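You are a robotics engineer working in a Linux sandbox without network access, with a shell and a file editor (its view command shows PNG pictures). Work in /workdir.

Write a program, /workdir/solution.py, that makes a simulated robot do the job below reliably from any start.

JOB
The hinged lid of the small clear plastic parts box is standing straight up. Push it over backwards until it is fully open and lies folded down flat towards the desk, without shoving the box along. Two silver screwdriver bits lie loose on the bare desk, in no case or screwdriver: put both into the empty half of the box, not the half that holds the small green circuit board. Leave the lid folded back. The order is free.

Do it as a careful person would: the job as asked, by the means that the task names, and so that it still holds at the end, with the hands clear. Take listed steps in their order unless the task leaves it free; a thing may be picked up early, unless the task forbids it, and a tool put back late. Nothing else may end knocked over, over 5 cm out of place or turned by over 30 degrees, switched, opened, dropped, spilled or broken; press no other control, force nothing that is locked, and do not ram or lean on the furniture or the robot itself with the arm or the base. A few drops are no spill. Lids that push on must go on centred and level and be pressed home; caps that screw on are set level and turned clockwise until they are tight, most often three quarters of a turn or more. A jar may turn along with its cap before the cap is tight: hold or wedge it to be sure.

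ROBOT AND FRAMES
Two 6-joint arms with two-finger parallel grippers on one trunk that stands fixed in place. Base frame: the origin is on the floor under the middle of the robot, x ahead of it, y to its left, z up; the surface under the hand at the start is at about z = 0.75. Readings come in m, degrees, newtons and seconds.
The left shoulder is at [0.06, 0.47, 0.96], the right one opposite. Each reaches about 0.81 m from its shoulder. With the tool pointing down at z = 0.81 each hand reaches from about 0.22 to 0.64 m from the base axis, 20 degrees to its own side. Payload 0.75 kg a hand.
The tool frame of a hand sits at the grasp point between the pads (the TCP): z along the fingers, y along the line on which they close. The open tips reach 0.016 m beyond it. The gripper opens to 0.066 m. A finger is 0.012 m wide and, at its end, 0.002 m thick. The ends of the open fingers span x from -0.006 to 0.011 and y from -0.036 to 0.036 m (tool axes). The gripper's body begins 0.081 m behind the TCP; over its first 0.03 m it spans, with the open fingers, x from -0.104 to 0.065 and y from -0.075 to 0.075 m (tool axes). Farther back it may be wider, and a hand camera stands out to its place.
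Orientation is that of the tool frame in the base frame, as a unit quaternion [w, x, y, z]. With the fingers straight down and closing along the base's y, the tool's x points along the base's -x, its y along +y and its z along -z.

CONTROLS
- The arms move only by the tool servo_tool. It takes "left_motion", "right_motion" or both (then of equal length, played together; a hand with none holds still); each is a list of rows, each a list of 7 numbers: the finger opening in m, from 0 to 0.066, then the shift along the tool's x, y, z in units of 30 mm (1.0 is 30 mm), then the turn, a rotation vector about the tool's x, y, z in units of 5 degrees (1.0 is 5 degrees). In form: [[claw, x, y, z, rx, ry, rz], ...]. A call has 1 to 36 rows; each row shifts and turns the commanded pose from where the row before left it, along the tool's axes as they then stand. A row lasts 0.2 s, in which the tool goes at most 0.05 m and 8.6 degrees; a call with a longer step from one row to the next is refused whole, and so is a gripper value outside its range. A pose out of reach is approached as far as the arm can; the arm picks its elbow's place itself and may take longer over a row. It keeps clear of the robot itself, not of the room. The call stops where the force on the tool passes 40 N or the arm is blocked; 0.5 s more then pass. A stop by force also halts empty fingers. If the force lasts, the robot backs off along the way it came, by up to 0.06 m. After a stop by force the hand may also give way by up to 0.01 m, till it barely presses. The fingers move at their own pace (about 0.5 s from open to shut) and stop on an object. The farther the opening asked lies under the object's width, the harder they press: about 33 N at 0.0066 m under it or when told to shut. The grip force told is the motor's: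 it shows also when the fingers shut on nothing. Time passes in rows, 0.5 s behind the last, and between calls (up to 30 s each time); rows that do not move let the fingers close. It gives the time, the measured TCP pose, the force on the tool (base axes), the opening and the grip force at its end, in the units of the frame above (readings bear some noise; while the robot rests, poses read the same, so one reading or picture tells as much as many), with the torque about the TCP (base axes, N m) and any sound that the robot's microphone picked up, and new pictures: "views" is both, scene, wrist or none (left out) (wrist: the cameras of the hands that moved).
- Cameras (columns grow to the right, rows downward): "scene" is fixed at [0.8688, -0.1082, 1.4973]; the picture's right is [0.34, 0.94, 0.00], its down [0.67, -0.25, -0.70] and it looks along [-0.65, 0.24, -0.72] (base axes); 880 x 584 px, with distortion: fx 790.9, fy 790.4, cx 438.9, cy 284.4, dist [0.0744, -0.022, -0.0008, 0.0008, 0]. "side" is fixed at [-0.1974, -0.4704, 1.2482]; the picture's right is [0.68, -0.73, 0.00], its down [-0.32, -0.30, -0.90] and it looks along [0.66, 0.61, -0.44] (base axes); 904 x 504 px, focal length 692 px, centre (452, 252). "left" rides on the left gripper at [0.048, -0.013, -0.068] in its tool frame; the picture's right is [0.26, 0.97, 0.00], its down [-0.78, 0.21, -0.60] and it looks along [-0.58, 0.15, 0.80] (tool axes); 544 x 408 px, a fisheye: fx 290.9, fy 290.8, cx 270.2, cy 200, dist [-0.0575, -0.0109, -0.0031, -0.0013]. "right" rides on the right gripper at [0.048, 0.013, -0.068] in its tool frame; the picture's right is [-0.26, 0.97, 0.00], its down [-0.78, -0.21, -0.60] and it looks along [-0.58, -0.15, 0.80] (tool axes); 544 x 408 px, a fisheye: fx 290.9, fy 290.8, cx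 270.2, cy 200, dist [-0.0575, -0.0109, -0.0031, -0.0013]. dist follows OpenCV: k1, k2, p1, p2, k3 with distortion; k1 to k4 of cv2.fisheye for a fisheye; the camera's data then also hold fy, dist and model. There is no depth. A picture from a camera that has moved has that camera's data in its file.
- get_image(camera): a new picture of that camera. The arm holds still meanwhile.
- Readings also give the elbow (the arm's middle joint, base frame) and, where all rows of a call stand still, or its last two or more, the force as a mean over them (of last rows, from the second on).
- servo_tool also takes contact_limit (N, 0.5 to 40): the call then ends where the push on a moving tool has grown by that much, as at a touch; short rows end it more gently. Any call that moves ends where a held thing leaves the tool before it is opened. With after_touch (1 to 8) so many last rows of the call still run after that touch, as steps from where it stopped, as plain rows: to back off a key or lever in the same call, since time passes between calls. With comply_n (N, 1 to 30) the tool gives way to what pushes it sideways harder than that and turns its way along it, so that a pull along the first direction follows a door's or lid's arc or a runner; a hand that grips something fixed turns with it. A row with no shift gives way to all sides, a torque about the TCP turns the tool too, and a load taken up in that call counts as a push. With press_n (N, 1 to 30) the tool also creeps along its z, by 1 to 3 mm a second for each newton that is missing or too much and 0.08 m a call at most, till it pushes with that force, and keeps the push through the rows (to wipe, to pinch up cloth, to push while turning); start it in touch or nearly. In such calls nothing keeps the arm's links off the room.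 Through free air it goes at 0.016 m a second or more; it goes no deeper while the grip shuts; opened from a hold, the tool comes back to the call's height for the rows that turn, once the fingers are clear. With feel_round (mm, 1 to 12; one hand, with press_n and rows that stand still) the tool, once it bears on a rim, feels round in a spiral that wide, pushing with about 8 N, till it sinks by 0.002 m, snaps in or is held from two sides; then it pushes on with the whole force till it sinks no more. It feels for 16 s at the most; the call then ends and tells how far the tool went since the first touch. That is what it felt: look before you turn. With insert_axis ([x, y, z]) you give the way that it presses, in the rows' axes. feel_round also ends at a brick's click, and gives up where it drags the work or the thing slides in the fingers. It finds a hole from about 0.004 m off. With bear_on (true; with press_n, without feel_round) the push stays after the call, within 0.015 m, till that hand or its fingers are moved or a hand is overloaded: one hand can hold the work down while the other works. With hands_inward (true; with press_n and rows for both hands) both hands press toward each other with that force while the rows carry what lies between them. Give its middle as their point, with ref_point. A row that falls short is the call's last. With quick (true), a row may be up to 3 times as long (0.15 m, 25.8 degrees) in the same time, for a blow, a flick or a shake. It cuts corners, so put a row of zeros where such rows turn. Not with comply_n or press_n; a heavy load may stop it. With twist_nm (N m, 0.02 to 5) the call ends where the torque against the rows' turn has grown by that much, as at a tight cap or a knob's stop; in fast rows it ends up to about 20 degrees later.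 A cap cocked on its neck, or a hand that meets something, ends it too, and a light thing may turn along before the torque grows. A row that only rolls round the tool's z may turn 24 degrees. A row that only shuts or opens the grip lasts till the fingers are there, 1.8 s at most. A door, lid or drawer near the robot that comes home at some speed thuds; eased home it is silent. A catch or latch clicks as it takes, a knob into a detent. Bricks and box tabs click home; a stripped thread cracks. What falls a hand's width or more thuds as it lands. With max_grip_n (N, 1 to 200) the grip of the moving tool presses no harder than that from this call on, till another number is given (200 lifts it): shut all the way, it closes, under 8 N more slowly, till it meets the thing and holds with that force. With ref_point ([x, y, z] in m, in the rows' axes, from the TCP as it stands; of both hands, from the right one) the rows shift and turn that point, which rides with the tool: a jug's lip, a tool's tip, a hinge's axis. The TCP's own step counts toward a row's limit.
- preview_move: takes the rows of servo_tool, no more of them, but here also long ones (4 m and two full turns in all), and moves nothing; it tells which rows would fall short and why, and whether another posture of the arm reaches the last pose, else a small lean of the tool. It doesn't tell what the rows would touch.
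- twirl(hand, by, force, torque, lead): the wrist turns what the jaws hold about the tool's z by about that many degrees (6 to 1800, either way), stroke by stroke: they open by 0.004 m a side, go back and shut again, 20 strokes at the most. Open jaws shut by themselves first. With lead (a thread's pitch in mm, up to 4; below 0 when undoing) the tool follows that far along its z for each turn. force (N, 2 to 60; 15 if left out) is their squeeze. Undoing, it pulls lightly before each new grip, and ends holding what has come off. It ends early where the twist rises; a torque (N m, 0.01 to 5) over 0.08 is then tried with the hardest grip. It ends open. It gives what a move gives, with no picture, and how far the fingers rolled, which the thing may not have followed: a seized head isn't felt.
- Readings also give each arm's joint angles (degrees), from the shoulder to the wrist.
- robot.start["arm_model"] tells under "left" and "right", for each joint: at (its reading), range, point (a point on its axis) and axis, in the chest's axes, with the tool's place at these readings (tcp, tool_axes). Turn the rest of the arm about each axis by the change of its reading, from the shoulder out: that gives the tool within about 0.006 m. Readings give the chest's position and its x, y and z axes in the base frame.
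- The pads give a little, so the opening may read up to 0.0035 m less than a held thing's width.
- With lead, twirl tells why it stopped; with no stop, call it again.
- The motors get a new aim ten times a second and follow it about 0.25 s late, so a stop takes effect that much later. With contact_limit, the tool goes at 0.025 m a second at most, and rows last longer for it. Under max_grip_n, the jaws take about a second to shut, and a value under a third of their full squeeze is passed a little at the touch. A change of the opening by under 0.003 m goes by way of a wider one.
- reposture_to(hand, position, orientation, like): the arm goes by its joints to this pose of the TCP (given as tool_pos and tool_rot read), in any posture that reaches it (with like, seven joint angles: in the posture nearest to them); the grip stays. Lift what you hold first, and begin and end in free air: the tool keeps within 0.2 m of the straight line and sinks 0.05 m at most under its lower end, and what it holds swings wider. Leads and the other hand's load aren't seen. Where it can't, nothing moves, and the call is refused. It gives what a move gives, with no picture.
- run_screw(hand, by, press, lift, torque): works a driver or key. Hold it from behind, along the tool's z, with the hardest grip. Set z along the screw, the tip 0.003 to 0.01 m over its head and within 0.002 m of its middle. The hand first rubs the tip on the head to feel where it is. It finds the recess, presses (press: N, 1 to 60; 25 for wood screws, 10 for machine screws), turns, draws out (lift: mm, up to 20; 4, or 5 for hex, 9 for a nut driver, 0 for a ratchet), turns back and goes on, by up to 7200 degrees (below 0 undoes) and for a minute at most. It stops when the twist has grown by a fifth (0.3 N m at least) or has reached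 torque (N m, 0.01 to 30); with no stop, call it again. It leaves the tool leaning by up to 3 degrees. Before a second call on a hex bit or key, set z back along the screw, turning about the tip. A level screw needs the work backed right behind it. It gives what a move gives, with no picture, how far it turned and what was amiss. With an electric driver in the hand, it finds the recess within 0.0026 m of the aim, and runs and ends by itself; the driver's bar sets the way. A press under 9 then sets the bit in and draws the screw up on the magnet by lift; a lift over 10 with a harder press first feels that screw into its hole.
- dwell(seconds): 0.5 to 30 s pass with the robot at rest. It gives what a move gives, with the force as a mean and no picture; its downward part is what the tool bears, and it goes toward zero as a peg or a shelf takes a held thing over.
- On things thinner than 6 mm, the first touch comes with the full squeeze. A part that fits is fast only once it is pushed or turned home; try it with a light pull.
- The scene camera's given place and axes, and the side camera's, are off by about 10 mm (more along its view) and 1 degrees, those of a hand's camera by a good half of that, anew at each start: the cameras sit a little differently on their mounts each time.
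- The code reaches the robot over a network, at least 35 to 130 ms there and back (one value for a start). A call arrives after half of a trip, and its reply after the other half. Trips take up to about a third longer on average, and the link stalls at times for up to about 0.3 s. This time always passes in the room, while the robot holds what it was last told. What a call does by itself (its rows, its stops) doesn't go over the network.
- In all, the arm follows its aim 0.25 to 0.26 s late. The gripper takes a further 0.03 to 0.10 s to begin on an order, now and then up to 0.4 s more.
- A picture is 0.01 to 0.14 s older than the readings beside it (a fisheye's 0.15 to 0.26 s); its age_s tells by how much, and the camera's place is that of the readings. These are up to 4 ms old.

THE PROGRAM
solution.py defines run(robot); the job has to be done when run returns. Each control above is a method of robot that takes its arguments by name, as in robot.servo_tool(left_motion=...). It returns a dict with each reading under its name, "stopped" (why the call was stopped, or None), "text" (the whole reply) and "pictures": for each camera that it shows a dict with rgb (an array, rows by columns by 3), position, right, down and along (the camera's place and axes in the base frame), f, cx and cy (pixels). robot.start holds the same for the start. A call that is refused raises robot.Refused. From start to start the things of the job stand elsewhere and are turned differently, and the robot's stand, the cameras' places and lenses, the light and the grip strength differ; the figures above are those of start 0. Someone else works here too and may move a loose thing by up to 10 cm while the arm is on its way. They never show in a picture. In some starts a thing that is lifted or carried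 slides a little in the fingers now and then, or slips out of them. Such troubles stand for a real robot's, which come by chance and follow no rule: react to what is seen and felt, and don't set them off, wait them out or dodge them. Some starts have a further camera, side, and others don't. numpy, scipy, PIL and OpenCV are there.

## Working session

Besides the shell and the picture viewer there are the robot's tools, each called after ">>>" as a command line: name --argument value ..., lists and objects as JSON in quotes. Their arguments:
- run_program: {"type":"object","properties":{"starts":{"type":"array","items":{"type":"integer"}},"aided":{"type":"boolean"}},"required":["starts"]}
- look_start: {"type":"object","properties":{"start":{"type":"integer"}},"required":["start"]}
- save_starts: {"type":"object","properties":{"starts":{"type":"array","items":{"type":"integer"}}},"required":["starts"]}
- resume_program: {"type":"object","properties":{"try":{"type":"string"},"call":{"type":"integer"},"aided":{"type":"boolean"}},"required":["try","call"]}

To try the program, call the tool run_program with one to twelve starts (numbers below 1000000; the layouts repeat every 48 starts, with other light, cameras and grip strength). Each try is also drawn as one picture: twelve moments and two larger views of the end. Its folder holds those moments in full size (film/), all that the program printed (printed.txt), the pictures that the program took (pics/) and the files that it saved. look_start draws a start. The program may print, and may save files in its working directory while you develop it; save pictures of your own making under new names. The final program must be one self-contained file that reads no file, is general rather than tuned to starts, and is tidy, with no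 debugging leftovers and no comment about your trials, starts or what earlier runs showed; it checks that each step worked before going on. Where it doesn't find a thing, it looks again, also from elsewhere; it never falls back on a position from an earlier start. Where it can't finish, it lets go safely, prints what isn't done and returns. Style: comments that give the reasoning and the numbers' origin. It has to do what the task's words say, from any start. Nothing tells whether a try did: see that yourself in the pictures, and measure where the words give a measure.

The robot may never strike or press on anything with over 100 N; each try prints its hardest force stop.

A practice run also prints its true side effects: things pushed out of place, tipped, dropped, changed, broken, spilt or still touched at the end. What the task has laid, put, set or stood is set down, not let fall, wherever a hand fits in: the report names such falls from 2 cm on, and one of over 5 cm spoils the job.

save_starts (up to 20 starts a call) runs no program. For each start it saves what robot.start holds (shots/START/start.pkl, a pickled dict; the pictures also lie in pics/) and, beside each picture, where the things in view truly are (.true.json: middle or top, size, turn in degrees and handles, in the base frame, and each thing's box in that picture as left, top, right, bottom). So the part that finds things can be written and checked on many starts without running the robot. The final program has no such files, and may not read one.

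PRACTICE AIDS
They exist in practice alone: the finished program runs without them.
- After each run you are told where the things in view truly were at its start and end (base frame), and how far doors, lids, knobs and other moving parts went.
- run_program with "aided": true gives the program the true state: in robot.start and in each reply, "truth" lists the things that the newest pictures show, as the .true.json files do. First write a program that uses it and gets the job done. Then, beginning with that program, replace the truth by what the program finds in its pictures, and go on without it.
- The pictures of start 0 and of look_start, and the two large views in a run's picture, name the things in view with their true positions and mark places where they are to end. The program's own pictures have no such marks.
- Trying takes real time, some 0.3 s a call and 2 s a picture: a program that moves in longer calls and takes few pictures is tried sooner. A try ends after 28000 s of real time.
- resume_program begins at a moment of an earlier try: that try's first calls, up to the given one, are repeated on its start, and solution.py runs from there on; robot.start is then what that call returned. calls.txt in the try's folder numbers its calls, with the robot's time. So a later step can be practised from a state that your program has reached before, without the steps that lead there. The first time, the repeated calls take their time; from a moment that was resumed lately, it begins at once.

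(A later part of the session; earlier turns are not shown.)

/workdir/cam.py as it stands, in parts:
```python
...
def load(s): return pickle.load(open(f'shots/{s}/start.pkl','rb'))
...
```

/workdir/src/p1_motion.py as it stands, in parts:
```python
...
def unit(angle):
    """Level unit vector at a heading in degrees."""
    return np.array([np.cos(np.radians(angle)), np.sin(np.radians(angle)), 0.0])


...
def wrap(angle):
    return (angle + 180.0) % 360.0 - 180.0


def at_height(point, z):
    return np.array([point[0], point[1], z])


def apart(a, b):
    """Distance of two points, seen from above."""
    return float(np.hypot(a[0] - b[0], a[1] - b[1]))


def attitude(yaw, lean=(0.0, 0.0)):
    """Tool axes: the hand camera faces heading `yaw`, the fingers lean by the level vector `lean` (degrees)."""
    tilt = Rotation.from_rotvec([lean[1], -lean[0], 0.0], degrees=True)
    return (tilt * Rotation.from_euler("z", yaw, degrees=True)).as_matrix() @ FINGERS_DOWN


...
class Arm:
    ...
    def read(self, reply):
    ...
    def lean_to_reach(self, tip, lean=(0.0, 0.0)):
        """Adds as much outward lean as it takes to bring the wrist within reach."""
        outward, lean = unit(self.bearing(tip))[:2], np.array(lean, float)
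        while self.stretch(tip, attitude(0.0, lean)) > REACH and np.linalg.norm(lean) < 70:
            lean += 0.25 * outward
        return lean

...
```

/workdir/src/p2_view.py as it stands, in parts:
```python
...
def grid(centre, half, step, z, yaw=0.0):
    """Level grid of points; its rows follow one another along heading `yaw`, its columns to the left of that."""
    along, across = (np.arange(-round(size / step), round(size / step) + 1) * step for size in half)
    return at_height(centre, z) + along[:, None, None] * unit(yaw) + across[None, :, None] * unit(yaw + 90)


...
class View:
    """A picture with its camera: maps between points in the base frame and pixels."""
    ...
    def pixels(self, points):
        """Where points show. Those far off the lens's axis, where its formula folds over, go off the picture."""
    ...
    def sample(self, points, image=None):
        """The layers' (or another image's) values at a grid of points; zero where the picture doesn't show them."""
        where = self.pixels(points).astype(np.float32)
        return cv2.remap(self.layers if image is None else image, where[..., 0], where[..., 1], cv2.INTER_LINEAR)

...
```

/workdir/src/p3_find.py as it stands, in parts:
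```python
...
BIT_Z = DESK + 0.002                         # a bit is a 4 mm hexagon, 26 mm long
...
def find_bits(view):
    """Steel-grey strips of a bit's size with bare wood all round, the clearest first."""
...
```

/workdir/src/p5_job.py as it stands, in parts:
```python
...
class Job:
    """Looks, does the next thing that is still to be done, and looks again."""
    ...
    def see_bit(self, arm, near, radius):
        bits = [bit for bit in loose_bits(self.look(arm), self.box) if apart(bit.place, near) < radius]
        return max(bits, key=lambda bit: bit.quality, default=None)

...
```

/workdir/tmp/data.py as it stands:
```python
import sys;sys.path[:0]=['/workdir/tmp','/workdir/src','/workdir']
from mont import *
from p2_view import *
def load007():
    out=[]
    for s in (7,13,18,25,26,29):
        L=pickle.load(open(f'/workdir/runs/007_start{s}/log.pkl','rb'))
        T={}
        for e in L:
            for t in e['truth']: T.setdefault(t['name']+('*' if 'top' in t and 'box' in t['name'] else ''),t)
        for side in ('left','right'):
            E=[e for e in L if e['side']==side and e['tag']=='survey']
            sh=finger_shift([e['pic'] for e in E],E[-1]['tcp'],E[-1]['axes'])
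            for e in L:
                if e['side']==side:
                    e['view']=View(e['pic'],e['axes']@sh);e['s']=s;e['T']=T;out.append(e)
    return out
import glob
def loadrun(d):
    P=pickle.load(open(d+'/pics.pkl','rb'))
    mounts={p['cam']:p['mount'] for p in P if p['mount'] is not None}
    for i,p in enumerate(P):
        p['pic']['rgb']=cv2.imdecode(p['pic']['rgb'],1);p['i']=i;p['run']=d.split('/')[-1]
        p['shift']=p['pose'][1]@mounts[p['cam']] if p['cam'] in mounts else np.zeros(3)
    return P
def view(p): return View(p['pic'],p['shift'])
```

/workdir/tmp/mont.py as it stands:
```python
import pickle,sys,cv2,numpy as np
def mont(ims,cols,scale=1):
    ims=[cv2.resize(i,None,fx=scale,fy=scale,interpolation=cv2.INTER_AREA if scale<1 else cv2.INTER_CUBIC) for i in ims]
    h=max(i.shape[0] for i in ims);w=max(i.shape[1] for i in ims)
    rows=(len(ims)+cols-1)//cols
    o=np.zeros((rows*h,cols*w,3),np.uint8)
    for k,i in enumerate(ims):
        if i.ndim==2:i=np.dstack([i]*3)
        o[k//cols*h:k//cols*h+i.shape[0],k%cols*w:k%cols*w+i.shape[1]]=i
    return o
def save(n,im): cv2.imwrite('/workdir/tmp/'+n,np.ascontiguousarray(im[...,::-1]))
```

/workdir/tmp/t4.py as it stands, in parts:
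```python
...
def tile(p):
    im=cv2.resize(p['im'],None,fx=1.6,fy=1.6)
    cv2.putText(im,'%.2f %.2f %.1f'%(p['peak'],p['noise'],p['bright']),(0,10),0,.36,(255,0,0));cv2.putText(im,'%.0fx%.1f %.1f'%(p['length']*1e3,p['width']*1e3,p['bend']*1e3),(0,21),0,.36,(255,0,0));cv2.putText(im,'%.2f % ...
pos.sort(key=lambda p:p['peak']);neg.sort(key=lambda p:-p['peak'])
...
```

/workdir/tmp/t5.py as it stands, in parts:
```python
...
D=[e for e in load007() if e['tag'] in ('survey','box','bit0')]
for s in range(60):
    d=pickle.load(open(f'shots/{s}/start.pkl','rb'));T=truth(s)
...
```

```bash
cd /workdir
cat > src/exp.py <<'E'
import pickle,json,sys,traceback
from p5_job import *
class R:
    def __init__(s,r,start):
        s.r=r;s.Refused=r.Refused;s.extra={};s.last=None;s.stops=[]
        d=pickle.load(open(f'/workdir/shots/{start}/start.pkl','rb'));d.update({k:v for k,v in r.start.items() if k!='pictures'});s.start=d
    def servo_tool(s,**k):
        rep=s.r.servo_tool(**k,**s.extra);s.extra={};s.last=rep
        if rep['stopped']: s.stops.append(rep['stopped'][28:70])
        return rep
    def get_image(s,camera):
        rep=s.r.get_image(camera=camera);s.T=[t for t in rep.get('truth',[]) if '1.8 mm flat' in t['name']];return rep
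    def __getattr__(s,n): return getattr(s.r,n)
LOG=open('exp.txt','w')
def log(*a): print(*a,file=LOG,flush=True)
def run(robot):
    robot=R(robot,37);job=Job(robot);arm=job.arms[1];arm.mount=np.array([0.0007,-0.0016,-0.0010]);arm.opening=.03
    job.box=Box(np.array([.38,-.19,BOARD_Z]),180.)
    rng=np.random.default_rng(1);spot=np.array([.475,-.105,DESK]);place=np.array([.489,-.068,BIT_Z])
    def safe(f,*a,**k):
        try: f(*a,**k)
        except Trouble: pass
    for n in range(50):
        v=n%5
        if v==0: pitch,roll,skew=rng.uniform(-5,18),rng.uniform(-6,6),rng.uniform(-20,20)
        robot.stops=[];robot.extra={'max_grip_n':200};arm.opening=.03
        safe(arm.move,at_height(place,.81),50.,arm.lean_to_reach(at_height(place,.81),(8,8)))
        bit=job.see_bit(arm,place,.07)
        if bit is None: log('lost',robot.T);break
        yaw=50+wrap(2*(bit.axis-50))/2+skew;lean=(pitch*unit(yaw)+roll*unit(yaw+90))[:2]
        safe(arm.move,at_height(bit.place,.775),yaw,lean)
        bit=job.see_bit(arm,bit.place,.015) or bit
        t0=robot.T[0]['centre']
        arm.opening=.02
        safe(arm.move,at_height(bit.place,DESK+.007),yaw,lean,step=.003,via=[at_height(bit.place,DESK+.016)])
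        safe(arm.lower,DESK-.006);z0=arm.tip[2]
        if v==0: safe(arm.relax)
        else:
            safe(arm.grip,.008);safe(arm.lower,arm.tip[2]-.002)
        z1=arm.tip[2]
        if v==2: robot.extra={'max_grip_n':6}
        safe(arm.grip,[0,.002,0,0,.001][v])
        w1,g1,z2=arm.width,robot.last['right_grasp_force'],arm.tip[2]
        safe(arm.move,arm.tip+.018*UP,via=[arm.tip+.008*UP],step=.008)
        safe(arm.move,at_height(spot,.768),50.,(3,3),step=.016,via=[at_height(spot,.768)+[.02,.03,0],at_height(spot,.768)+[0,-.02,0]])
        w2,g2=arm.width,robot.last['right_grasp_force']
        robot.get_image('right');t1=robot.T[0] if robot.T else None
        held=t1 is not None and t1['centre'][2]>.757
        rel=(arm.axes.T@(np.array(t1['centre'])-arm.tip)*1000).round(0) if t1 else None
        if held:
            safe(arm.move,at_height(spot,.757),step=.004);safe(arm.lower,DESK-.003);safe(arm.grip,.007);safe(arm.grip,.011);place=at_height(spot,BIT_Z)
        else: place=at_height(t1['centre'],BIT_Z)+[0,-.008,0] if t1 else place
        log(n,'v',v,'p%.0f r%.0f s%.0f'%(pitch,roll,skew),'z %.4f %.4f %.4f'%(z0,z1,z2),'w',w1,g1,w2,g2,'HELD' if held else 'miss',rel,t1 and t1['tilt'],robot.stops)
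        safe(arm.move,arm.tip+.02*UP,step=.01)
E
```

```text
(no output)
```

>>> resume_program --try "009_start37" --call 203 --aided true

```text
start 37: the program ran to its end; ended at 457 s after 130 calls; force stops 1, the hardest at 40 N; side effects: none; picture: runs/011_start37/film.png
truly, at the start (base frame, m): clear parts box lid middle [0.374, -0.194, 0.811], turned to 94.8 degrees (shut 0.0, open 170.0); 1.8 mm flat bit middle [0.299, -0.227, 0.752], turned -60.0 degrees; clear parts box top [0.347, -0.151, 0.752], turned 176.0 degrees; 1.8 mm cross bit middle [0.506, 0.204, 0.752], turned 174.0 degrees; soldering station middle [0.335, -0.35, 0.796], turned 90.0 degrees; soldering station power button middle [0.395, -0.381, 0.783], slid to -0.0 (shut 0.0, open 0.002); front right second propeller blade middle [0.396, 0.182, 0.821], turned to -0.0 degrees (shut 0.0, open 360.0); temperature dial middle [0.403, -0.33, 0.775], turned to -0.0 degrees (shut -60.0, open 60.0); pry tool middle [0.361, 0.112, 0.771], turned -90.0 degrees; tool roll pocket flap middle [0.327, 0.041, 0.758], turned to -0.0 degrees (shut 150.0, open 0.0); rear right second propeller blade middle [0.263, 0.164, 0.8], turned to -0.0 degrees (shut 0.0, open 360.0); front right motor middle [0.388, 0.212, 0.815], turned to 0.0 degrees (shut 0.0, open 360.0); soldering station plug middle [0.372, -0.56, 0.835], turned -180.0 degrees; small bit case middle [0.408, 0.07, 0.757], turned -61.0 degrees; front right first propeller blade middle [0.413, 0.22, 0.821], turned to -0.0 degrees (shut 0.0, open 360.0); 3.2 mm hex bit middle [0.443, 0.054, 0.765], turned -61.0 degrees
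truly, at the end (base frame, m): clear parts box lid middle [0.369, -0.248, 0.793], turned to 148.2 degrees (shut 0.0, open 170.0); 1.8 mm flat bit middle [0.453, -0.009, 0.752], turned 118.0 degrees; clear parts box top [0.334, -0.179, 0.752], turned -176.0 degrees; 1.8 mm cross bit middle [0.506, 0.204, 0.752], turned 174.0 degrees; 3.2 mm hex bit middle [0.443, 0.054, 0.765], turned -61.0 degrees; 4 mm cross bit middle [0.455, 0.053, 0.765], turned -61.0 degrees; 3.9 mm flat bit middle [0.452, 0.059, 0.765], turned -61.0 degrees; 3.7 mm flat bit middle [0.449, 0.064, 0.765], turned -61.0 degrees; 3.2 mm hex bit middle [0.465, 0.066, 0.765], turned -61.0 degrees; 3.2 mm star bit middle [0.445, 0.07, 0.765], turned -61.0 degrees; 3.1 mm hex bit middle [0.461, 0.072, 0.765], turned -61.0 degrees; 3.1 mm star bit middle [0.442, 0.076, 0.765], turned -61.0 degrees; 3 mm hex bit middle [0.483, 0.069, 0.765], turned -56.0 degrees; 3.2 mm star bit middle [0.458, 0.077, 0.765], turned -61.0 degrees; 3.1 mm hex bit middle [0.481, 0.075, 0.765], turned -61.0 degrees; 2.7 mm hex bit middle [0.439, 0.082, 0.765], turned -61.0 degrees
truly, parts that move: clear parts box lid turns from 0 (shut) to 170 (open) degrees: 94.8 at the start, 58.9 to 170 on the way, 148.2 at the end; soldering station power button slides from 0 (shut) to 2 (open) mm: -0 at the start, -0 to -0 on the way, -0 at the end; front right second propeller blade turns from 0 (shut) to 360 (open) degrees: -0 at the start, -0 to -0 on the way, -0 at the end; temperature dial turns from -60 (shut) to 60 (open) degrees: -0 at the start, -0 to -0 on the way, -0 at the end; tool roll pocket flap turns from 150 (shut) to 0 (open) degrees: -0 at the start, -0 to -0 on the way, -0 at the end; rear right second propeller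 blade turns from 0 (shut) to 360 (open) degrees: -0 at the start, -0 to -0 on the way, -0 at the end; front right motor turns from 0 (shut) to 360 (open) degrees: 0 at the start, 0 to 0 on the way, 0 at the end; front right first propeller blade turns from 0 (shut) to 360 (open) degrees: -0 at the start, -0 to -0 on the way, -0 at the end
```

```bash
cd /workdir; cat runs/011_start37/exp.txt
```

```text
0 v 0 p7 r5 s-14 z 0.7487 0.7486 0.7517 w 0.0 25.6 0.0 26.1 miss [-44.  12.  22.] 90 []
1 v 1 p7 r5 s-14 z 0.7488 0.7480 0.7477 w 0.0039 8.6 0.0038 8.2 HELD [-3.  8. -2.] 87 []
2 v 2 p7 r5 s-14 z 0.7489 0.7484 0.7484 w 0.0042 8.8 0.0036 6.8 HELD [-4.  8. -2.] 86 []
3 v 3 p7 r5 s-14 z 0.7489 0.7484 0.7504 w 0.0 25.4 0.0 25.5 miss [-11.  -0.  18.] 90 []
4 v 4 p7 r5 s-14 z 0.7488 0.7483 0.7497 w 0.0 25.5 0.0 25.9 miss [-13.  -3.  17.] 90 []
5 v 0 p17 r-2 s-3 z 0.7477 0.7477 0.7489 w 0.0002 25.4 0.0002 26.0 miss [-58.  79.  21.] 90 []
lost [{'name': '1.8 mm flat bit', 'centre': [0.453, -0.009, 0.752], 'size': [0.005, 0.004, 0.026], 'yaw': 118.0, 'tilt': 90, 'foot_top_z': [0.749, 0.755]}]
```

```bash
cd /workdir; python - <<'E'
s=open('src/exp.py').read()
s=s.replace("""        if v==0: safe(arm.relax)
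        else:
            safe(arm.grip,.008);safe(arm.lower,arm.tip[2]-.002)
""","""        if v==0: safe(arm.relax)
        else:
            safe(arm.grip,.008);safe(arm.lower,arm.tip[2]-.002)
""").replace("if v==2: robot.extra={'max_grip_n':6}","robot.extra={'max_grip_n':[6,200,6,3,5][v]}").replace("[0,.002,0,0,.001][v]","[0,.0025,0,0,.002][v]")
s=s.replace("robot.extra={'max_grip_n':200};","robot.extra={'max_grip_n':200};").replace("range(50)","range(60)").replace("rng.uniform(-6,6)","rng.uniform(-9,9)")
s=s.replace("""        if bit is None: log('lost',robot.T);break""","""        if bit is None:
            log('lost',robot.T);break""")
open('src/exp.py','w').write(s)
E
```

```text
(no output)
```

>>> resume_program --try "009_start37" --call 203 --aided true

```text
start 37: the program ran to its end; ended at 2219 s after 1654 calls; force stops 0; side effects: none; picture: runs/012_start37/film.png
truly, at the start (base frame, m): clear parts box lid middle [0.374, -0.194, 0.811], turned to 94.8 degrees (shut 0.0, open 170.0); 1.8 mm flat bit middle [0.299, -0.227, 0.752], turned -60.0 degrees; clear parts box top [0.347, -0.151, 0.752], turned 176.0 degrees; 1.8 mm cross bit middle [0.506, 0.204, 0.752], turned 174.0 degrees; soldering station middle [0.335, -0.35, 0.796], turned 90.0 degrees; soldering station power button middle [0.395, -0.381, 0.783], slid to -0.0 (shut 0.0, open 0.002); front right second propeller blade middle [0.396, 0.182, 0.821], turned to -0.0 degrees (shut 0.0, open 360.0); temperature dial middle [0.403, -0.33, 0.775], turned to -0.0 degrees (shut -60.0, open 60.0); pry tool middle [0.361, 0.112, 0.771], turned -90.0 degrees; tool roll pocket flap middle [0.327, 0.041, 0.758], turned to -0.0 degrees (shut 150.0, open 0.0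); rear right second propeller blade middle [0.263, 0.164, 0.8], turned to -0.0 degrees (shut 0.0, open 360.0); front right motor middle [0.388, 0.212, 0.815], turned to 0.0 degrees (shut 0.0, open 360.0); soldering station plug middle [0.372, -0.56, 0.835], turned -180.0 degrees; small bit case middle [0.408, 0.07, 0.757], turned -61.0 degrees; front right first propeller blade middle [0.413, 0.22, 0.821], turned to -0.0 degrees (shut 0.0, open 360.0); 3.2 mm hex bit middle [0.443, 0.054, 0.765], turned -61.0 degrees
truly, at the end (base frame, m): clear parts box lid middle [0.369, -0.248, 0.793], turned to 148.2 degrees (shut 0.0, open 170.0); 1.8 mm flat bit middle [0.477, -0.092, 0.752], turned -37.0 degrees; clear parts box top [0.334, -0.179, 0.752], turned -176.0 degrees; 1.8 mm cross bit middle [0.506, 0.204, 0.752], turned 174.0 degrees; solder spool middle [0.57, -0.155, 0.762], turned -90.0 degrees; spare motor board middle [0.389, -0.177, 0.755], turned -87.0 degrees; clear parts box middle [0.364, -0.177, 0.761], turned -176.0 degrees; 4 mm cross bit middle [0.455, 0.053, 0.765], turned -61.0 degrees; 3.2 mm hex bit middle [0.443, 0.054, 0.765], turned -61.0 degrees; 3.9 mm flat bit middle [0.452, 0.059, 0.765], turned -61.0 degrees; 3.2 mm hex bit middle [0.465, 0.066, 0.765], turned -61.0 degrees; 3.7 mm flat bit middle [0.449, 0.064, 0.765], turned -61.0 degrees; 3 mm hex bit middle [0.483, 0.069, 0.765], turned -57.0 degrees; 3.1 mm hex bit middle [0.461, 0.072, 0.765], turned -61.0 degrees; soldering iron lead middle [0.548, -0.239, 0.755]; 3.2 mm star bit middle [0.445, 0.07, 0.765], turned -61.0 degrees
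truly, parts that move: clear parts box lid turns from 0 (shut) to 170 (open) degrees: 94.8 at the start, 94.8 to 148.2 on the way, 148.2 at the end; soldering station power button slides from 0 (shut) to 2 (open) mm: -0 at the start, -0 to -0 on the way, -0 at the end; front right second propeller blade turns from 0 (shut) to 360 (open) degrees: -0 at the start, -0 to -0 on the way, -0 at the end; temperature dial turns from -60 (shut) to 60 (open) degrees: -0 at the start, -0 to -0 on the way, -0 at the end; tool roll pocket flap turns from 150 (shut) to 0 (open) degrees: -0 at the start, -0 to -0 on the way, -0 at the end; rear right second propeller blade turns from 0 (shut) to 360 (open) degrees: -0 at the start, -0 to -0 on the way, -0 at the end; front right motor turns from 0 (shut) to 360 (open) degrees: 0 at the start, 0 to 0 on the way, 0 at the end; front right first propeller blade turns from 0 (shut) to 360 (open) degrees: -0 at the start, -0 to -0 on the way, -0 at the end
```

```bash
cd /workdir; cat runs/012_start37/exp.txt
```

```text
0 v 0 p7 r8 s-14 z 0.7491 0.7490 0.7501 w 0.0001 6.3 0.0001 6.2 miss [-45.  23.  23.] 90 []
1 v 1 p7 r8 s-14 z 0.7489 0.7480 0.7476 w 0.0037 5.3 0.0037 5.5 HELD [-8.  9. -2.] 87 []
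2 v 2 p7 r8 s-14 z 0.7493 0.7487 0.7484 w 0.0039 7.6 0.0039 7.0 HELD [-9.  9. -3.] 89 []
3 v 3 p7 r8 s-14 z 0.7494 0.7485 0.7509 w 0.0 25.9 0.0 25.8 miss [-13.  10.  16.] 90 ['): the held thing left the tool; the comma']
4 v 4 p7 r8 s-14 z 0.7491 0.7484 0.7480 w 0.0039 7.1 0.0039 6.7 HELD [-5.  8. -4.] 86 []
5 v 0 p17 r-3 s-3 z 0.7476 0.7475 0.7473 w 0.0 9.1 0.0 9.7 miss [-12.  11.  13.] 90 []
6 v 1 p17 r-3 s-3 z 0.7475 0.7470 0.7467 w 0.003 0.6 0.0026 0.0 miss [-5. 12. 19.] 90 []
7 v 2 p17 r-3 s-3 z 0.7474 0.7472 0.7472 w 0.0016 7.4 0.0016 6.7 HELD [-10.   8.  -0.] 75 ['): the held thing left the tool; the comma']
8 v 3 p17 r-3 s-3 z 0.7474 0.7469 0.7470 w 0.0016 5.4 0.0016 5.3 HELD [-12.   9.  -0.] 82 ['): the held thing left the tool; the comma']
9 v 4 p17 r-3 s-3 z 0.7473 0.7471 0.7473 w 0.0023 1.3 0.0022 0.9 HELD [-11.   9.  -0.] 78 []
10 v 0 p14 r-2 s2 z 0.7474 0.7475 0.7484 w 0.0011 19.2 0.0 8.3 miss [-14.   8.  12.] 90 ['): the held thing left the tool; the comma']
11 v 1 p14 r-2 s2 z 0.7476 0.7471 0.7472 w 0.0022 1.1 0.0026 2.6 HELD [3. 6. 6.] 14 []
12 v 2 p14 r-2 s2 z 0.7477 0.7473 0.7473 w 0.0038 13.0 0.0038 13.2 HELD [-12.   8.  -3.] 94 []
13 v 3 p14 r-2 s2 z 0.7475 0.7472 0.7472 w 0.0043 3.3 0.0044 3.5 HELD [-6.  9. -4.] 100 []
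14 v 4 p14 r-2 s2 z 0.7476 0.7471 0.7469 w 0.0035 13.2 0.0035 13.0 HELD [-10.   9.  -2.] 99 []
15 v 0 p-4 r5 s2 z 0.7507 0.7505 0.7511 w 0.0041 8.6 0.0041 7.5 HELD [-9.  8. -4.] 81 []
16 v 1 p-4 r5 s2 z 0.7503 0.7497 0.7493 w 0.004 6.3 0.004 6.3 HELD [-4.  8. -5.] 82 []
17 v 2 p-4 r5 s2 z 0.7501 0.7496 0.7496 w 0.0039 12.3 0.0039 11.9 HELD [-7.  8. -6.] 82 []
18 v 3 p-4 r5 s2 z 0.7502 0.7498 0.7496 w 0.0041 4.7 0.0042 4.8 HELD [-7.  8. -5.] 82 []
19 v 4 p-4 r5 s2 z 0.7501 0.7498 0.7493 w 0.0045 7.5 0.0045 8.0 HELD [-8.  8. -5.] 83 []
20 v 0 p3 r5 s-8 z 0.7492 0.7490 0.7496 w 0.0038 7.8 0.0038 7.3 HELD [-7.  8. -3.] 89 []
21 v 1 p3 r5 s-8 z 0.7494 0.7488 0.7489 w 0.0041 8.7 0.0042 8.5 HELD [-6.  8. -3.] 88 []
22 v 2 p3 r5 s-8 z 0.7496 0.7489 0.7489 w 0.004 13.2 0.004 12.7 HELD [-10.   9.  -3.] 90 []
23 v 3 p3 r5 s-8 z 0.7494 0.7489 0.7486 w 0.0042 4.8 0.0042 5.4 HELD [-9.  9. -4.] 89 []
24 v 4 p3 r5 s-8 z 0.7492 0.7490 0.7487 w 0.0043 7.1 0.0043 7.3 HELD [-9.  9. -4.] 86 []
25 v 0 p5 r-7 s-4 z 0.7493 0.7492 0.7493 w 0.0037 7.7 0.0037 8.2 HELD [-6.  8. -3.] 95 []
26 v 1 p5 r-7 s-4 z 0.7493 0.7487 0.7485 w 0.0035 5.3 0.0035 4.8 HELD [-5.  8. -3.] 95 []
27 v 2 p5 r-7 s-4 z 0.7493 0.7487 0.7483 w 0.0042 8.3 0.0042 7.4 HELD [-4.  8. -4.] 91 []
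28 v 3 p5 r-7 s-4 z 0.7495 0.7486 0.7484 w 0.0037 12.4 0.0037 11.7 HELD [-8.  8. -4.] 92 []
29 v 4 p5 r-7 s-4 z 0.7494 0.7487 0.7484 w 0.0038 7.4 0.0038 7.7 HELD [-4.  9. -5.] 96 []
30 v 0 p-0 r-4 s10 z 0.7495 0.7494 0.7488 w 0.0039 8.0 0.0039 7.9 HELD [-4.  8. -4.] 86 []
31 v 1 p-0 r-4 s10 z 0.7494 0.7488 0.7487 w 0.0041 8.4 0.0041 8.7 HELD [-4.  8. -4.] 87 []
32 v 2 p-0 r-4 s10 z 0.7494 0.7488 0.7489 w 0.0039 8.2 0.0039 8.6 HELD [-8.  9. -5.] 86 []
33 v 3 p-0 r-4 s10 z 0.7494 0.7490 0.7486 w 0.0041 5.3 0.0041 5.6 HELD [-10.   8.  -5.] 87 []
34 v 4 p-0 r-4 s10 z 0.7496 0.7489 0.7486 w 0.0041 7.4 0.0041 7.6 HELD [-7.  9. -5.] 86 []
35 v 0 p1 r-0 s19 z 0.7488 0.7513 0.7524 w 0.0 1.2 0.0 1.0 miss [-10.   5.  18.] 90 []
36 v 1 p1 r-0 s19 z 0.7489 0.7486 0.7485 w 0.0043 8.8 0.0043 8.2 HELD [-9.  8. -4.] 87 []
37 v 2 p1 r-0 s19 z 0.7487 0.7486 0.7484 w 0.0036 13.7 0.0036 13.5 HELD [-3.  8. -5.] 95 []
38 v 3 p1 r-0 s19 z 0.7487 0.7484 0.7485 w 0.0038 5.1 0.0038 4.8 HELD [-4.  9. -5.] 93 []
39 v 4 p1 r-0 s19 z 0.7487 0.7485 0.7486 w 0.0039 11.3 0.0039 7.6 HELD [-8.  8. -4.] 86 []
40 v 0 p17 r4 s2 z 0.7477 0.7476 0.7485 w 0.0036 7.9 0.0036 7.9 HELD [-12.   9.   1.] 102 []
41 v 1 p17 r4 s2 z 0.7478 0.7475 0.7474 w 0.0042 8.8 0.0042 8.4 HELD [-9.  9. -1.] 103 []
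42 v 2 p17 r4 s2 z 0.7478 0.7475 0.7474 w 0.0038 8.2 0.0038 7.9 HELD [-13.   8.   0.] 103 []
43 v 3 p17 r4 s2 z 0.7476 0.7473 0.7473 w 0.0044 3.3 0.0044 3.9 HELD [-9.  8. -2.] 105 []
44 v 4 p17 r4 s2 z 0.7478 0.7474 0.7475 w 0.0041 7.0 0.0043 6.7 HELD [-11.   9.  -1.] 105 []
45 v 0 p1 r-6 s19 z 0.7493 0.7491 0.7492 w 0.0037 8.5 0.0037 8.0 HELD [-9.  8. -2.] 87 []
46 v 1 p1 r-6 s19 z 0.7494 0.7487 0.7485 w 0.0041 7.8 0.004 7.8 HELD [-11.   9.  -4.] 85 []
47 v 2 p1 r-6 s19 z 0.7493 0.7487 0.7485 w 0.004 8.0 0.004 7.4 HELD [-11.   8.  -4.] 83 []
48 v 3 p1 r-6 s19 z 0.7494 0.7485 0.7484 w 0.0035 13.4 0.0037 14.1 HELD [-2.  9. -4.] 92 []
49 v 4 p1 r-6 s19 z 0.7495 0.7486 0.7483 w 0.0039 5.1 0.0039 5.1 HELD [-11.   9.  -4.] 87 []
50 v 0 p7 r-7 s5 z 0.7492 0.7490 0.7526 w 0.0 13.0 0.0 13.0 miss [-15.   4.  16.] 90 []
51 v 1 p7 r-7 s5 z 0.7494 0.7483 0.7480 w 0.0038 4.7 0.0038 4.5 HELD [-8.  8. -2.] 92 []
52 v 2 p7 r-7 s5 z 0.7490 0.7482 0.7481 w 0.0039 8.1 0.0039 8.5 HELD [-6.  9. -3.] 95 []
53 v 3 p7 r-7 s5 z 0.7490 0.7484 0.7480 w 0.0039 5.1 0.0039 4.8 HELD [-5.  9. -3.] 94 []
54 v 4 p7 r-7 s5 z 0.7492 0.7485 0.7483 w 0.0035 7.7 0.0035 7.5 HELD [-7.  9. -3.] 93 []
55 v 0 p13 r2 s17 z 0.7477 0.7480 0.7485 w 0.0041 8.6 0.0041 8.5 HELD [-5.  8. -3.] 100 []
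56 v 1 p13 r2 s17 z 0.7485 0.7483 0.7484 w 0.0043 7.1 0.0043 6.9 HELD [-4.  8. -3.] 99 []
57 v 2 p13 r2 s17 z 0.7478 0.7477 0.7478 w 0.0037 11.7 0.0037 11.7 HELD [-7.  9. -3.] 97 []
58 v 3 p13 r2 s17 z 0.7478 0.7480 0.7477 w 0.0043 5.0 0.0042 4.6 HELD [-6.  8. -2.] 100 []
59 v 4 p13 r2 s17 z 0.7480 0.7479 0.7480 w 0.0037 7.1 0.0037 7.2 HELD [-7.  9. -2.] 99 []
```

```bash
cd /workdir
python - <<'E'
s=open('src/exp.py').read()
s=s.replace("v=n%5","v=2").replace("if v==0: pitch","if n%4==0: pitch").replace("range(60)","range(16)")
s=s.replace("t0=robot.T[0]['centre']","t0=robot.T[0]['centre'];A=attitude(yaw);vis=(A.T@(t0-bit.place)*1000).round(1)[:2];PICS.append((robot.pic,arm.axes@arm.mount,bit,arm.tip,arm.axes))")
s=s.replace("z1=arm.tip[2]","z1=arm.tip[2];land=(A.T@(bit.place-arm.tip)*1000).round(1)[:2]")
s=s.replace("rel,t1 and","'vis',vis,'land',land,'rel',rel,t1 and").replace("'z %.4f %.4f %.4f'%(z0,z1,z2),","")
s=s.replace("s.T=[t for","s.pic=rep['pictures'][camera];s.T=[t for").replace("LOG=open","PICS=[]\nLOG=open")
s+="    pickle.dump([(a,b,tuple(c),d,e) for a,b,c,d,e in PICS],open('p.pkl','wb'))\n"
open('src/exp.py','w').write(s)
E
```

```text
(no output)
```

>>> resume_program --try "009_start37" --call 203 --aided true

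```text
start 37: the program ran to its end; ended at 788 s after 413 calls; force stops 0; side effects: none; picture: runs/013_start37/film.png
truly, at the start (base frame, m): clear parts box lid middle [0.374, -0.194, 0.811], turned to 94.8 degrees (shut 0.0, open 170.0); 1.8 mm flat bit middle [0.299, -0.227, 0.752], turned -60.0 degrees; clear parts box top [0.347, -0.151, 0.752], turned 176.0 degrees; 1.8 mm cross bit middle [0.506, 0.204, 0.752], turned 174.0 degrees; soldering station middle [0.335, -0.35, 0.796], turned 90.0 degrees; soldering station power button middle [0.395, -0.381, 0.783], slid to -0.0 (shut 0.0, open 0.002); front right second propeller blade middle [0.396, 0.182, 0.821], turned to -0.0 degrees (shut 0.0, open 360.0); temperature dial middle [0.403, -0.33, 0.775], turned to -0.0 degrees (shut -60.0, open 60.0); pry tool middle [0.361, 0.112, 0.771], turned -90.0 degrees; tool roll pocket flap middle [0.327, 0.041, 0.758], turned to -0.0 degrees (shut 150.0, open 0.0); rear right second propeller blade middle [0.263, 0.164, 0.8], turned to -0.0 degrees (shut 0.0, open 360.0); front right motor middle [0.388, 0.212, 0.815], turned to 0.0 degrees (shut 0.0, open 360.0); soldering station plug middle [0.372, -0.56, 0.835], turned -180.0 degrees; small bit case middle [0.408, 0.07, 0.757], turned -61.0 degrees; front right first propeller blade middle [0.413, 0.22, 0.821], turned to -0.0 degrees (shut 0.0, open 360.0); 3.2 mm hex bit middle [0.443, 0.054, 0.765], turned -61.0 degrees
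truly, at the end (base frame, m): clear parts box lid middle [0.369, -0.248, 0.793], turned to 148.2 degrees (shut 0.0, open 170.0); 1.8 mm flat bit middle [0.475, -0.096, 0.752], turned 143.0 degrees; clear parts box top [0.334, -0.179, 0.752], turned -176.0 degrees; 1.8 mm cross bit middle [0.506, 0.204, 0.752], turned 174.0 degrees; solder spool middle [0.57, -0.155, 0.762], turned -90.0 degrees; spare motor board middle [0.389, -0.177, 0.755], turned -87.0 degrees; clear parts box middle [0.364, -0.177, 0.761], turned -176.0 degrees; 4 mm cross bit middle [0.455, 0.053, 0.765], turned -61.0 degrees; 3.2 mm hex bit middle [0.443, 0.054, 0.765], turned -61.0 degrees; 3.9 mm flat bit middle [0.452, 0.059, 0.765], turned -61.0 degrees; 3.2 mm hex bit middle [0.465, 0.066, 0.765], turned -61.0 degrees; 3.7 mm flat bit middle [0.449, 0.064, 0.765], turned -61.0 degrees; soldering iron lead middle [0.548, -0.239, 0.755]; 3 mm hex bit middle [0.483, 0.069, 0.765], turned -57.0 degrees; 3.1 mm hex bit middle [0.461, 0.072, 0.765], turned -61.0 degrees; 3.2 mm star bit middle [0.445, 0.07, 0.765], turned -61.0 degrees
truly, parts that move: clear parts box lid turns from 0 (shut) to 170 (open) degrees: 94.8 at the start, 94.8 to 148.2 on the way, 148.2 at the end; soldering station power button slides from 0 (shut) to 2 (open) mm: -0 at the start, -0 to -0 on the way, -0 at the end; front right second propeller blade turns from 0 (shut) to 360 (open) degrees: -0 at the start, -0 to -0 on the way, -0 at the end; temperature dial turns from -60 (shut) to 60 (open) degrees: -0 at the start, -0 to -0 on the way, -0 at the end; tool roll pocket flap turns from 150 (shut) to 0 (open) degrees: -0 at the start, -0 to -0 on the way, -0 at the end; rear right second propeller blade turns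 from 0 (shut) to 360 (open) degrees: -0 at the start, -0 to -0 on the way, -0 at the end; front right motor turns from 0 (shut) to 360 (open) degrees: 0 at the start, 0 to 0 on the way, 0 at the end; front right first propeller blade turns from 0 (shut) to 360 (open) degrees: -0 at the start, -0 to -0 on the way, -0 at the end
```

```bash
cd /workdir; cat runs/013_start37/exp.txt; cat > tmp/a2.py <<'E'
from data import *
P=pickle.load(open('/workdir/runs/013_start37/p.pkl','rb'))
ims=[]
for pic,sh,bit,tip,axes in P[:12]:
    v=View(pic,sh);im=cv2.resize(pic['rgb'],None,fx=3,fy=3,interpolation=cv2.INTER_CUBIC)
    q=v.pixels(bit[0])*3+1;cv2.circle(im,tuple(int(x) for x in q),3,(255,0,0),1)
    t=v.pixels(tip)*3+1;cv2.circle(im,tuple(int(x) for x in t),3,(0,0,255),1)
    x,y=int(q[0]),int(q[1]);ims.append(im[max(y-200,0):y+130,x-190:x+190])
save('a.png',mont(ims,4))
E
cd tmp; python a2.py
```

```text
0 v 2 p7 r8 s-14 w 0.0035 8.4 0.0006 0.1 miss vis [-4.3  9.3] land [-0.3 -0.8] rel [-46.  19.  17.] 90 ['): the held thing left the tool; the comma']
1 v 2 p7 r8 s-14 w 0.0038 11.0 0.0038 10.6 HELD vis [-2.3 10.2] land [ 4.7 -2.9] rel [-4.  8. -3.] 87 []
2 v 2 p7 r8 s-14 w 0.0035 8.0 0.0035 8.0 HELD vis [-5.5  8.5] land [6.1 1.6] rel [-4.  8. -3.] 85 []
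3 v 2 p7 r8 s-14 w 0.0037 7.4 0.0037 7.7 HELD vis [-4.7  7.2] land [ 5.1 -0.6] rel [-4.  8. -3.] 86 []
4 v 2 p17 r-3 s-3 w 0.0007 6.2 0.0 0.2 miss vis [-9.2  8.7] land [ 0.1 -2.8] rel [-11.   6.  12.] 90 ['): the held thing left the tool; the comma']
5 v 2 p17 r-3 s-3 w 0.0017 7.3 0.0016 7.5 HELD vis [-7.8 11.3] land [ 3.4 -3.2] rel [-9.  8.  1.] 70 ['): the held thing left the tool; the comma']
6 v 2 p17 r-3 s-3 w 0.0019 4.5 0.0018 4.3 HELD vis [-10.2   8.6] land [-1.8  2.4] rel [-13.   8.   0.] 81 ['): the held thing left the tool; the comma']
7 v 2 p17 r-3 s-3 w 0.0001 25.6 0.0001 26.0 miss vis [-11.2   8.6] land [-0.3  1.7] rel [-72.  49.  16.] 90 ['): the held thing left the tool; the comma']
8 v 2 p14 r-2 s2 w 0.0003 4.3 0.0001 0.0 miss vis [10.7  8.1] land [ 0.2 -6.3] rel [-74.  48.  25.] 90 ['): the held thing left the tool; the comma']
9 v 2 p14 r-2 s2 w 0.0012 32.8 0.0011 32.8 HELD vis [9.7 7.7] land [-0.7 -3.8] rel [-7.  8. -0.] 80 ['): the held thing left the tool; the comma']
10 v 2 p14 r-2 s2 w 0.0033 10.9 0.0033 10.7 HELD vis [-10.4   7.8] land [ 4.3 -1.1] rel [-6.  9. -2.] 81 []
11 v 2 p14 r-2 s2 w 0.0002 26.1 0.0002 25.9 miss vis [-11.2   6.7] land [-0.8 -3.4] rel [-14.  16.  18.] 90 []
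12 v 2 p-4 r5 s2 w 0.004 7.8 0.0041 6.8 HELD vis [-5.   9.5] land [0.3 3.5] rel [-7.  9. -3.] 99 []
13 v 2 p-4 r5 s2 w 0.0041 8.1 0.0041 7.6 HELD vis [-5.9  8.7] land [-1.2  2.8] rel [-8.  9. -6.] 97 []
14 v 2 p-4 r5 s2 w 0.0039 7.4 0.0039 7.4 HELD vis [-5.   8.2] land [1.1 2.3] rel [-6.  8. -5.] 98 []
15 v 2 p-4 r5 s2 w 0.0039 13.1 0.0037 13.1 HELD vis [-4.7  8.9] land [3.  2.1] rel [-3.  8. -4.] 97 []
```

View /workdir/tmp/a.png

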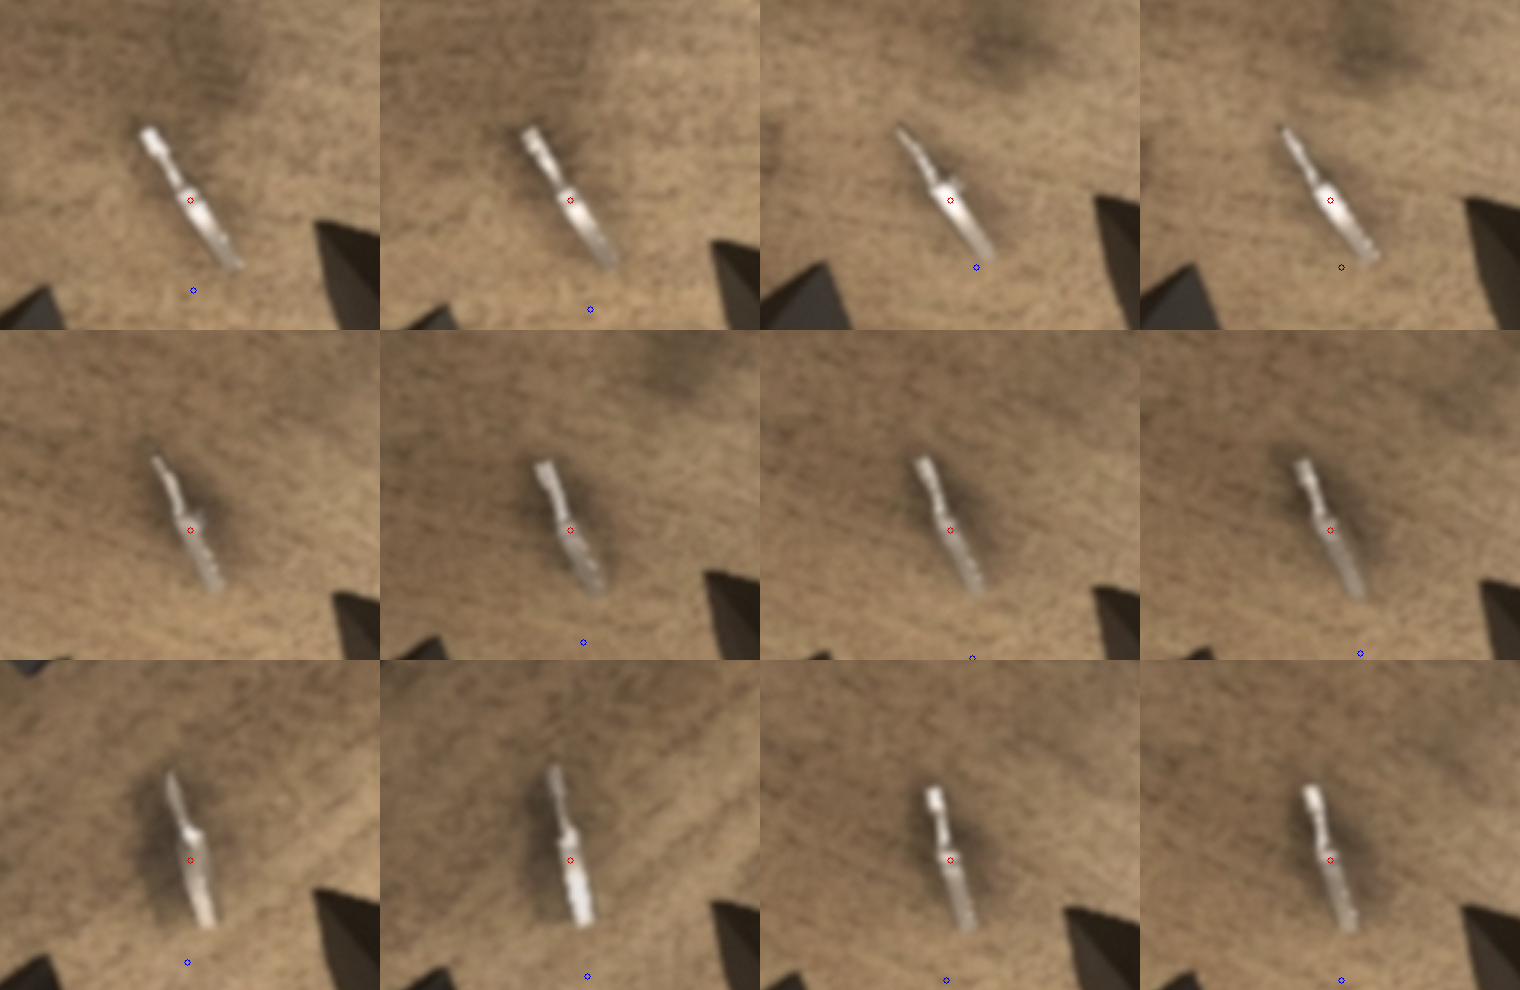

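```bash
cd /workdir
cat > tmp/a3.py <<'E'
from data import *
from p3_find import *
out=[]
for d in sorted(glob.glob('/workdir/runs/00[89]_start*')):
    for p in loadrun(d):
        if p['stack'][-1]!='see_bit': continue
        tip=p['pose'][0]+p['pose'][1]@TIP
        if tip[2]>.80: continue
        v=view(p)
        for name in ('1.8 mm flat bit','1.8 mm cross bit'):
            t=p['T'].get(name)
            if t and apart(t['centre'],tip)<.03:
                b=[b for b in find_bits(v) if apart(b.place,tip)<.02]
                out.append(dict(pic=p['pic'],shift=p['shift'],tip=tip,name=name[7:],yaw=t['yaw'],bit=tuple(b[0]) if b else None,run=p['run'],i=p['i']))
pickle.dump(out,open('close.pkl','wb'))
ims=[]
for o in out:
    if not o['bit']: print('none',o['run'],o['i']);continue
    v=View(o['pic'],o['shift']);place,axis,q=o['bit']
    if abs(wrap(axis-o['yaw']-90))>90: axis+=180
    g=grid(place,(.018,.008),.0002,BIT_Z,axis)
    im=v.sample(g,v.rgb).astype(np.uint8);cv2.putText(im,'%s%d %d'%(o['name'][0],o['tip'][2]*1000,o['i']),(0,10),0,.35,(255,0,0));ims.append(im)
save('a.png',mont(ims,16,1.2));print(len(ims))
E
cd tmp; python a3.py
```

```text
none 009_start37 25
42
```

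View /workdir/tmp/a.png

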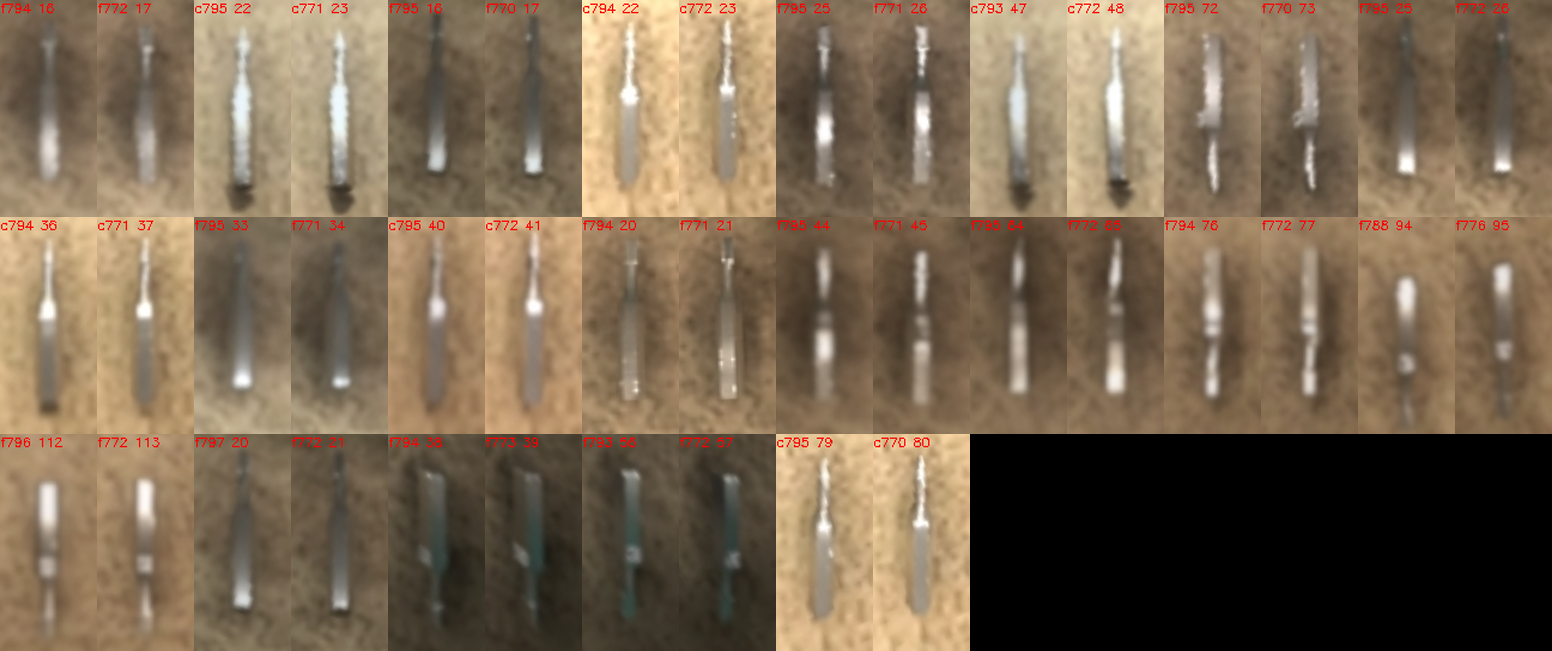

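```bash
cd /workdir; cat > tmp/a4.py <<'E'
from data import *
from p3_find import *
out=pickle.load(open('close.pkl','rb'))
def shank(view,place,axis):
    step=.00025
    shape=np.zeros((128,36),np.float32)
    shape[12:72,10:26]=1;shape[72:116,14:22]=1
    shape=cv2.GaussianBlur(shape,(0,0),2.0)
    best=[]
    for way in (axis,axis+180):
        bb=(-1,)
        for turn in (-4,0,4):
            pts=grid(place,(.022,.008),step,place[2],way+turn)
            g=view.sample(pts)[...,0]
            sc=cv2.matchTemplate(np.ascontiguousarray(g),shape,cv2.TM_CCOEFF_NORMED)
            _,top,_,(c,r)=cv2.minMaxLoc(sc)
            if top>bb[0]: bb=(top,pts[r+42,c+18],way+turn)
        best.append(bb)
    return best
ims=[]
for o in out:
    if not o['bit']: continue
    v=View(o['pic'],o['shift']);place,axis,q=o['bit']
    if abs(wrap(axis-o['yaw']-90))>90: axis+=180
    g=grid(place,(.018,.008),.0002,BIT_Z,axis)
    im=np.clip(v.sample(g)[...,0]*600+60,0,255).astype(np.uint8);im=np.dstack([im]*3)
    b=shank(v,place,axis);w=max(b,key=lambda x:x[0])
    d=w[1]-g[0,0];cv2.circle(im,(int(d@unit(axis+90)/.0002),int(d@unit(axis)/.0002)),3,(255,0,0),-1)
    cv2.putText(im,'%.2f %.2f'%(b[0][0],b[1][0]),(0,10),0,.4,(255,255,0));ims.append(im)
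save('a.png',mont(ims,16,1.2))
E
cd tmp; python a4.py
```

```text
(no output)
```

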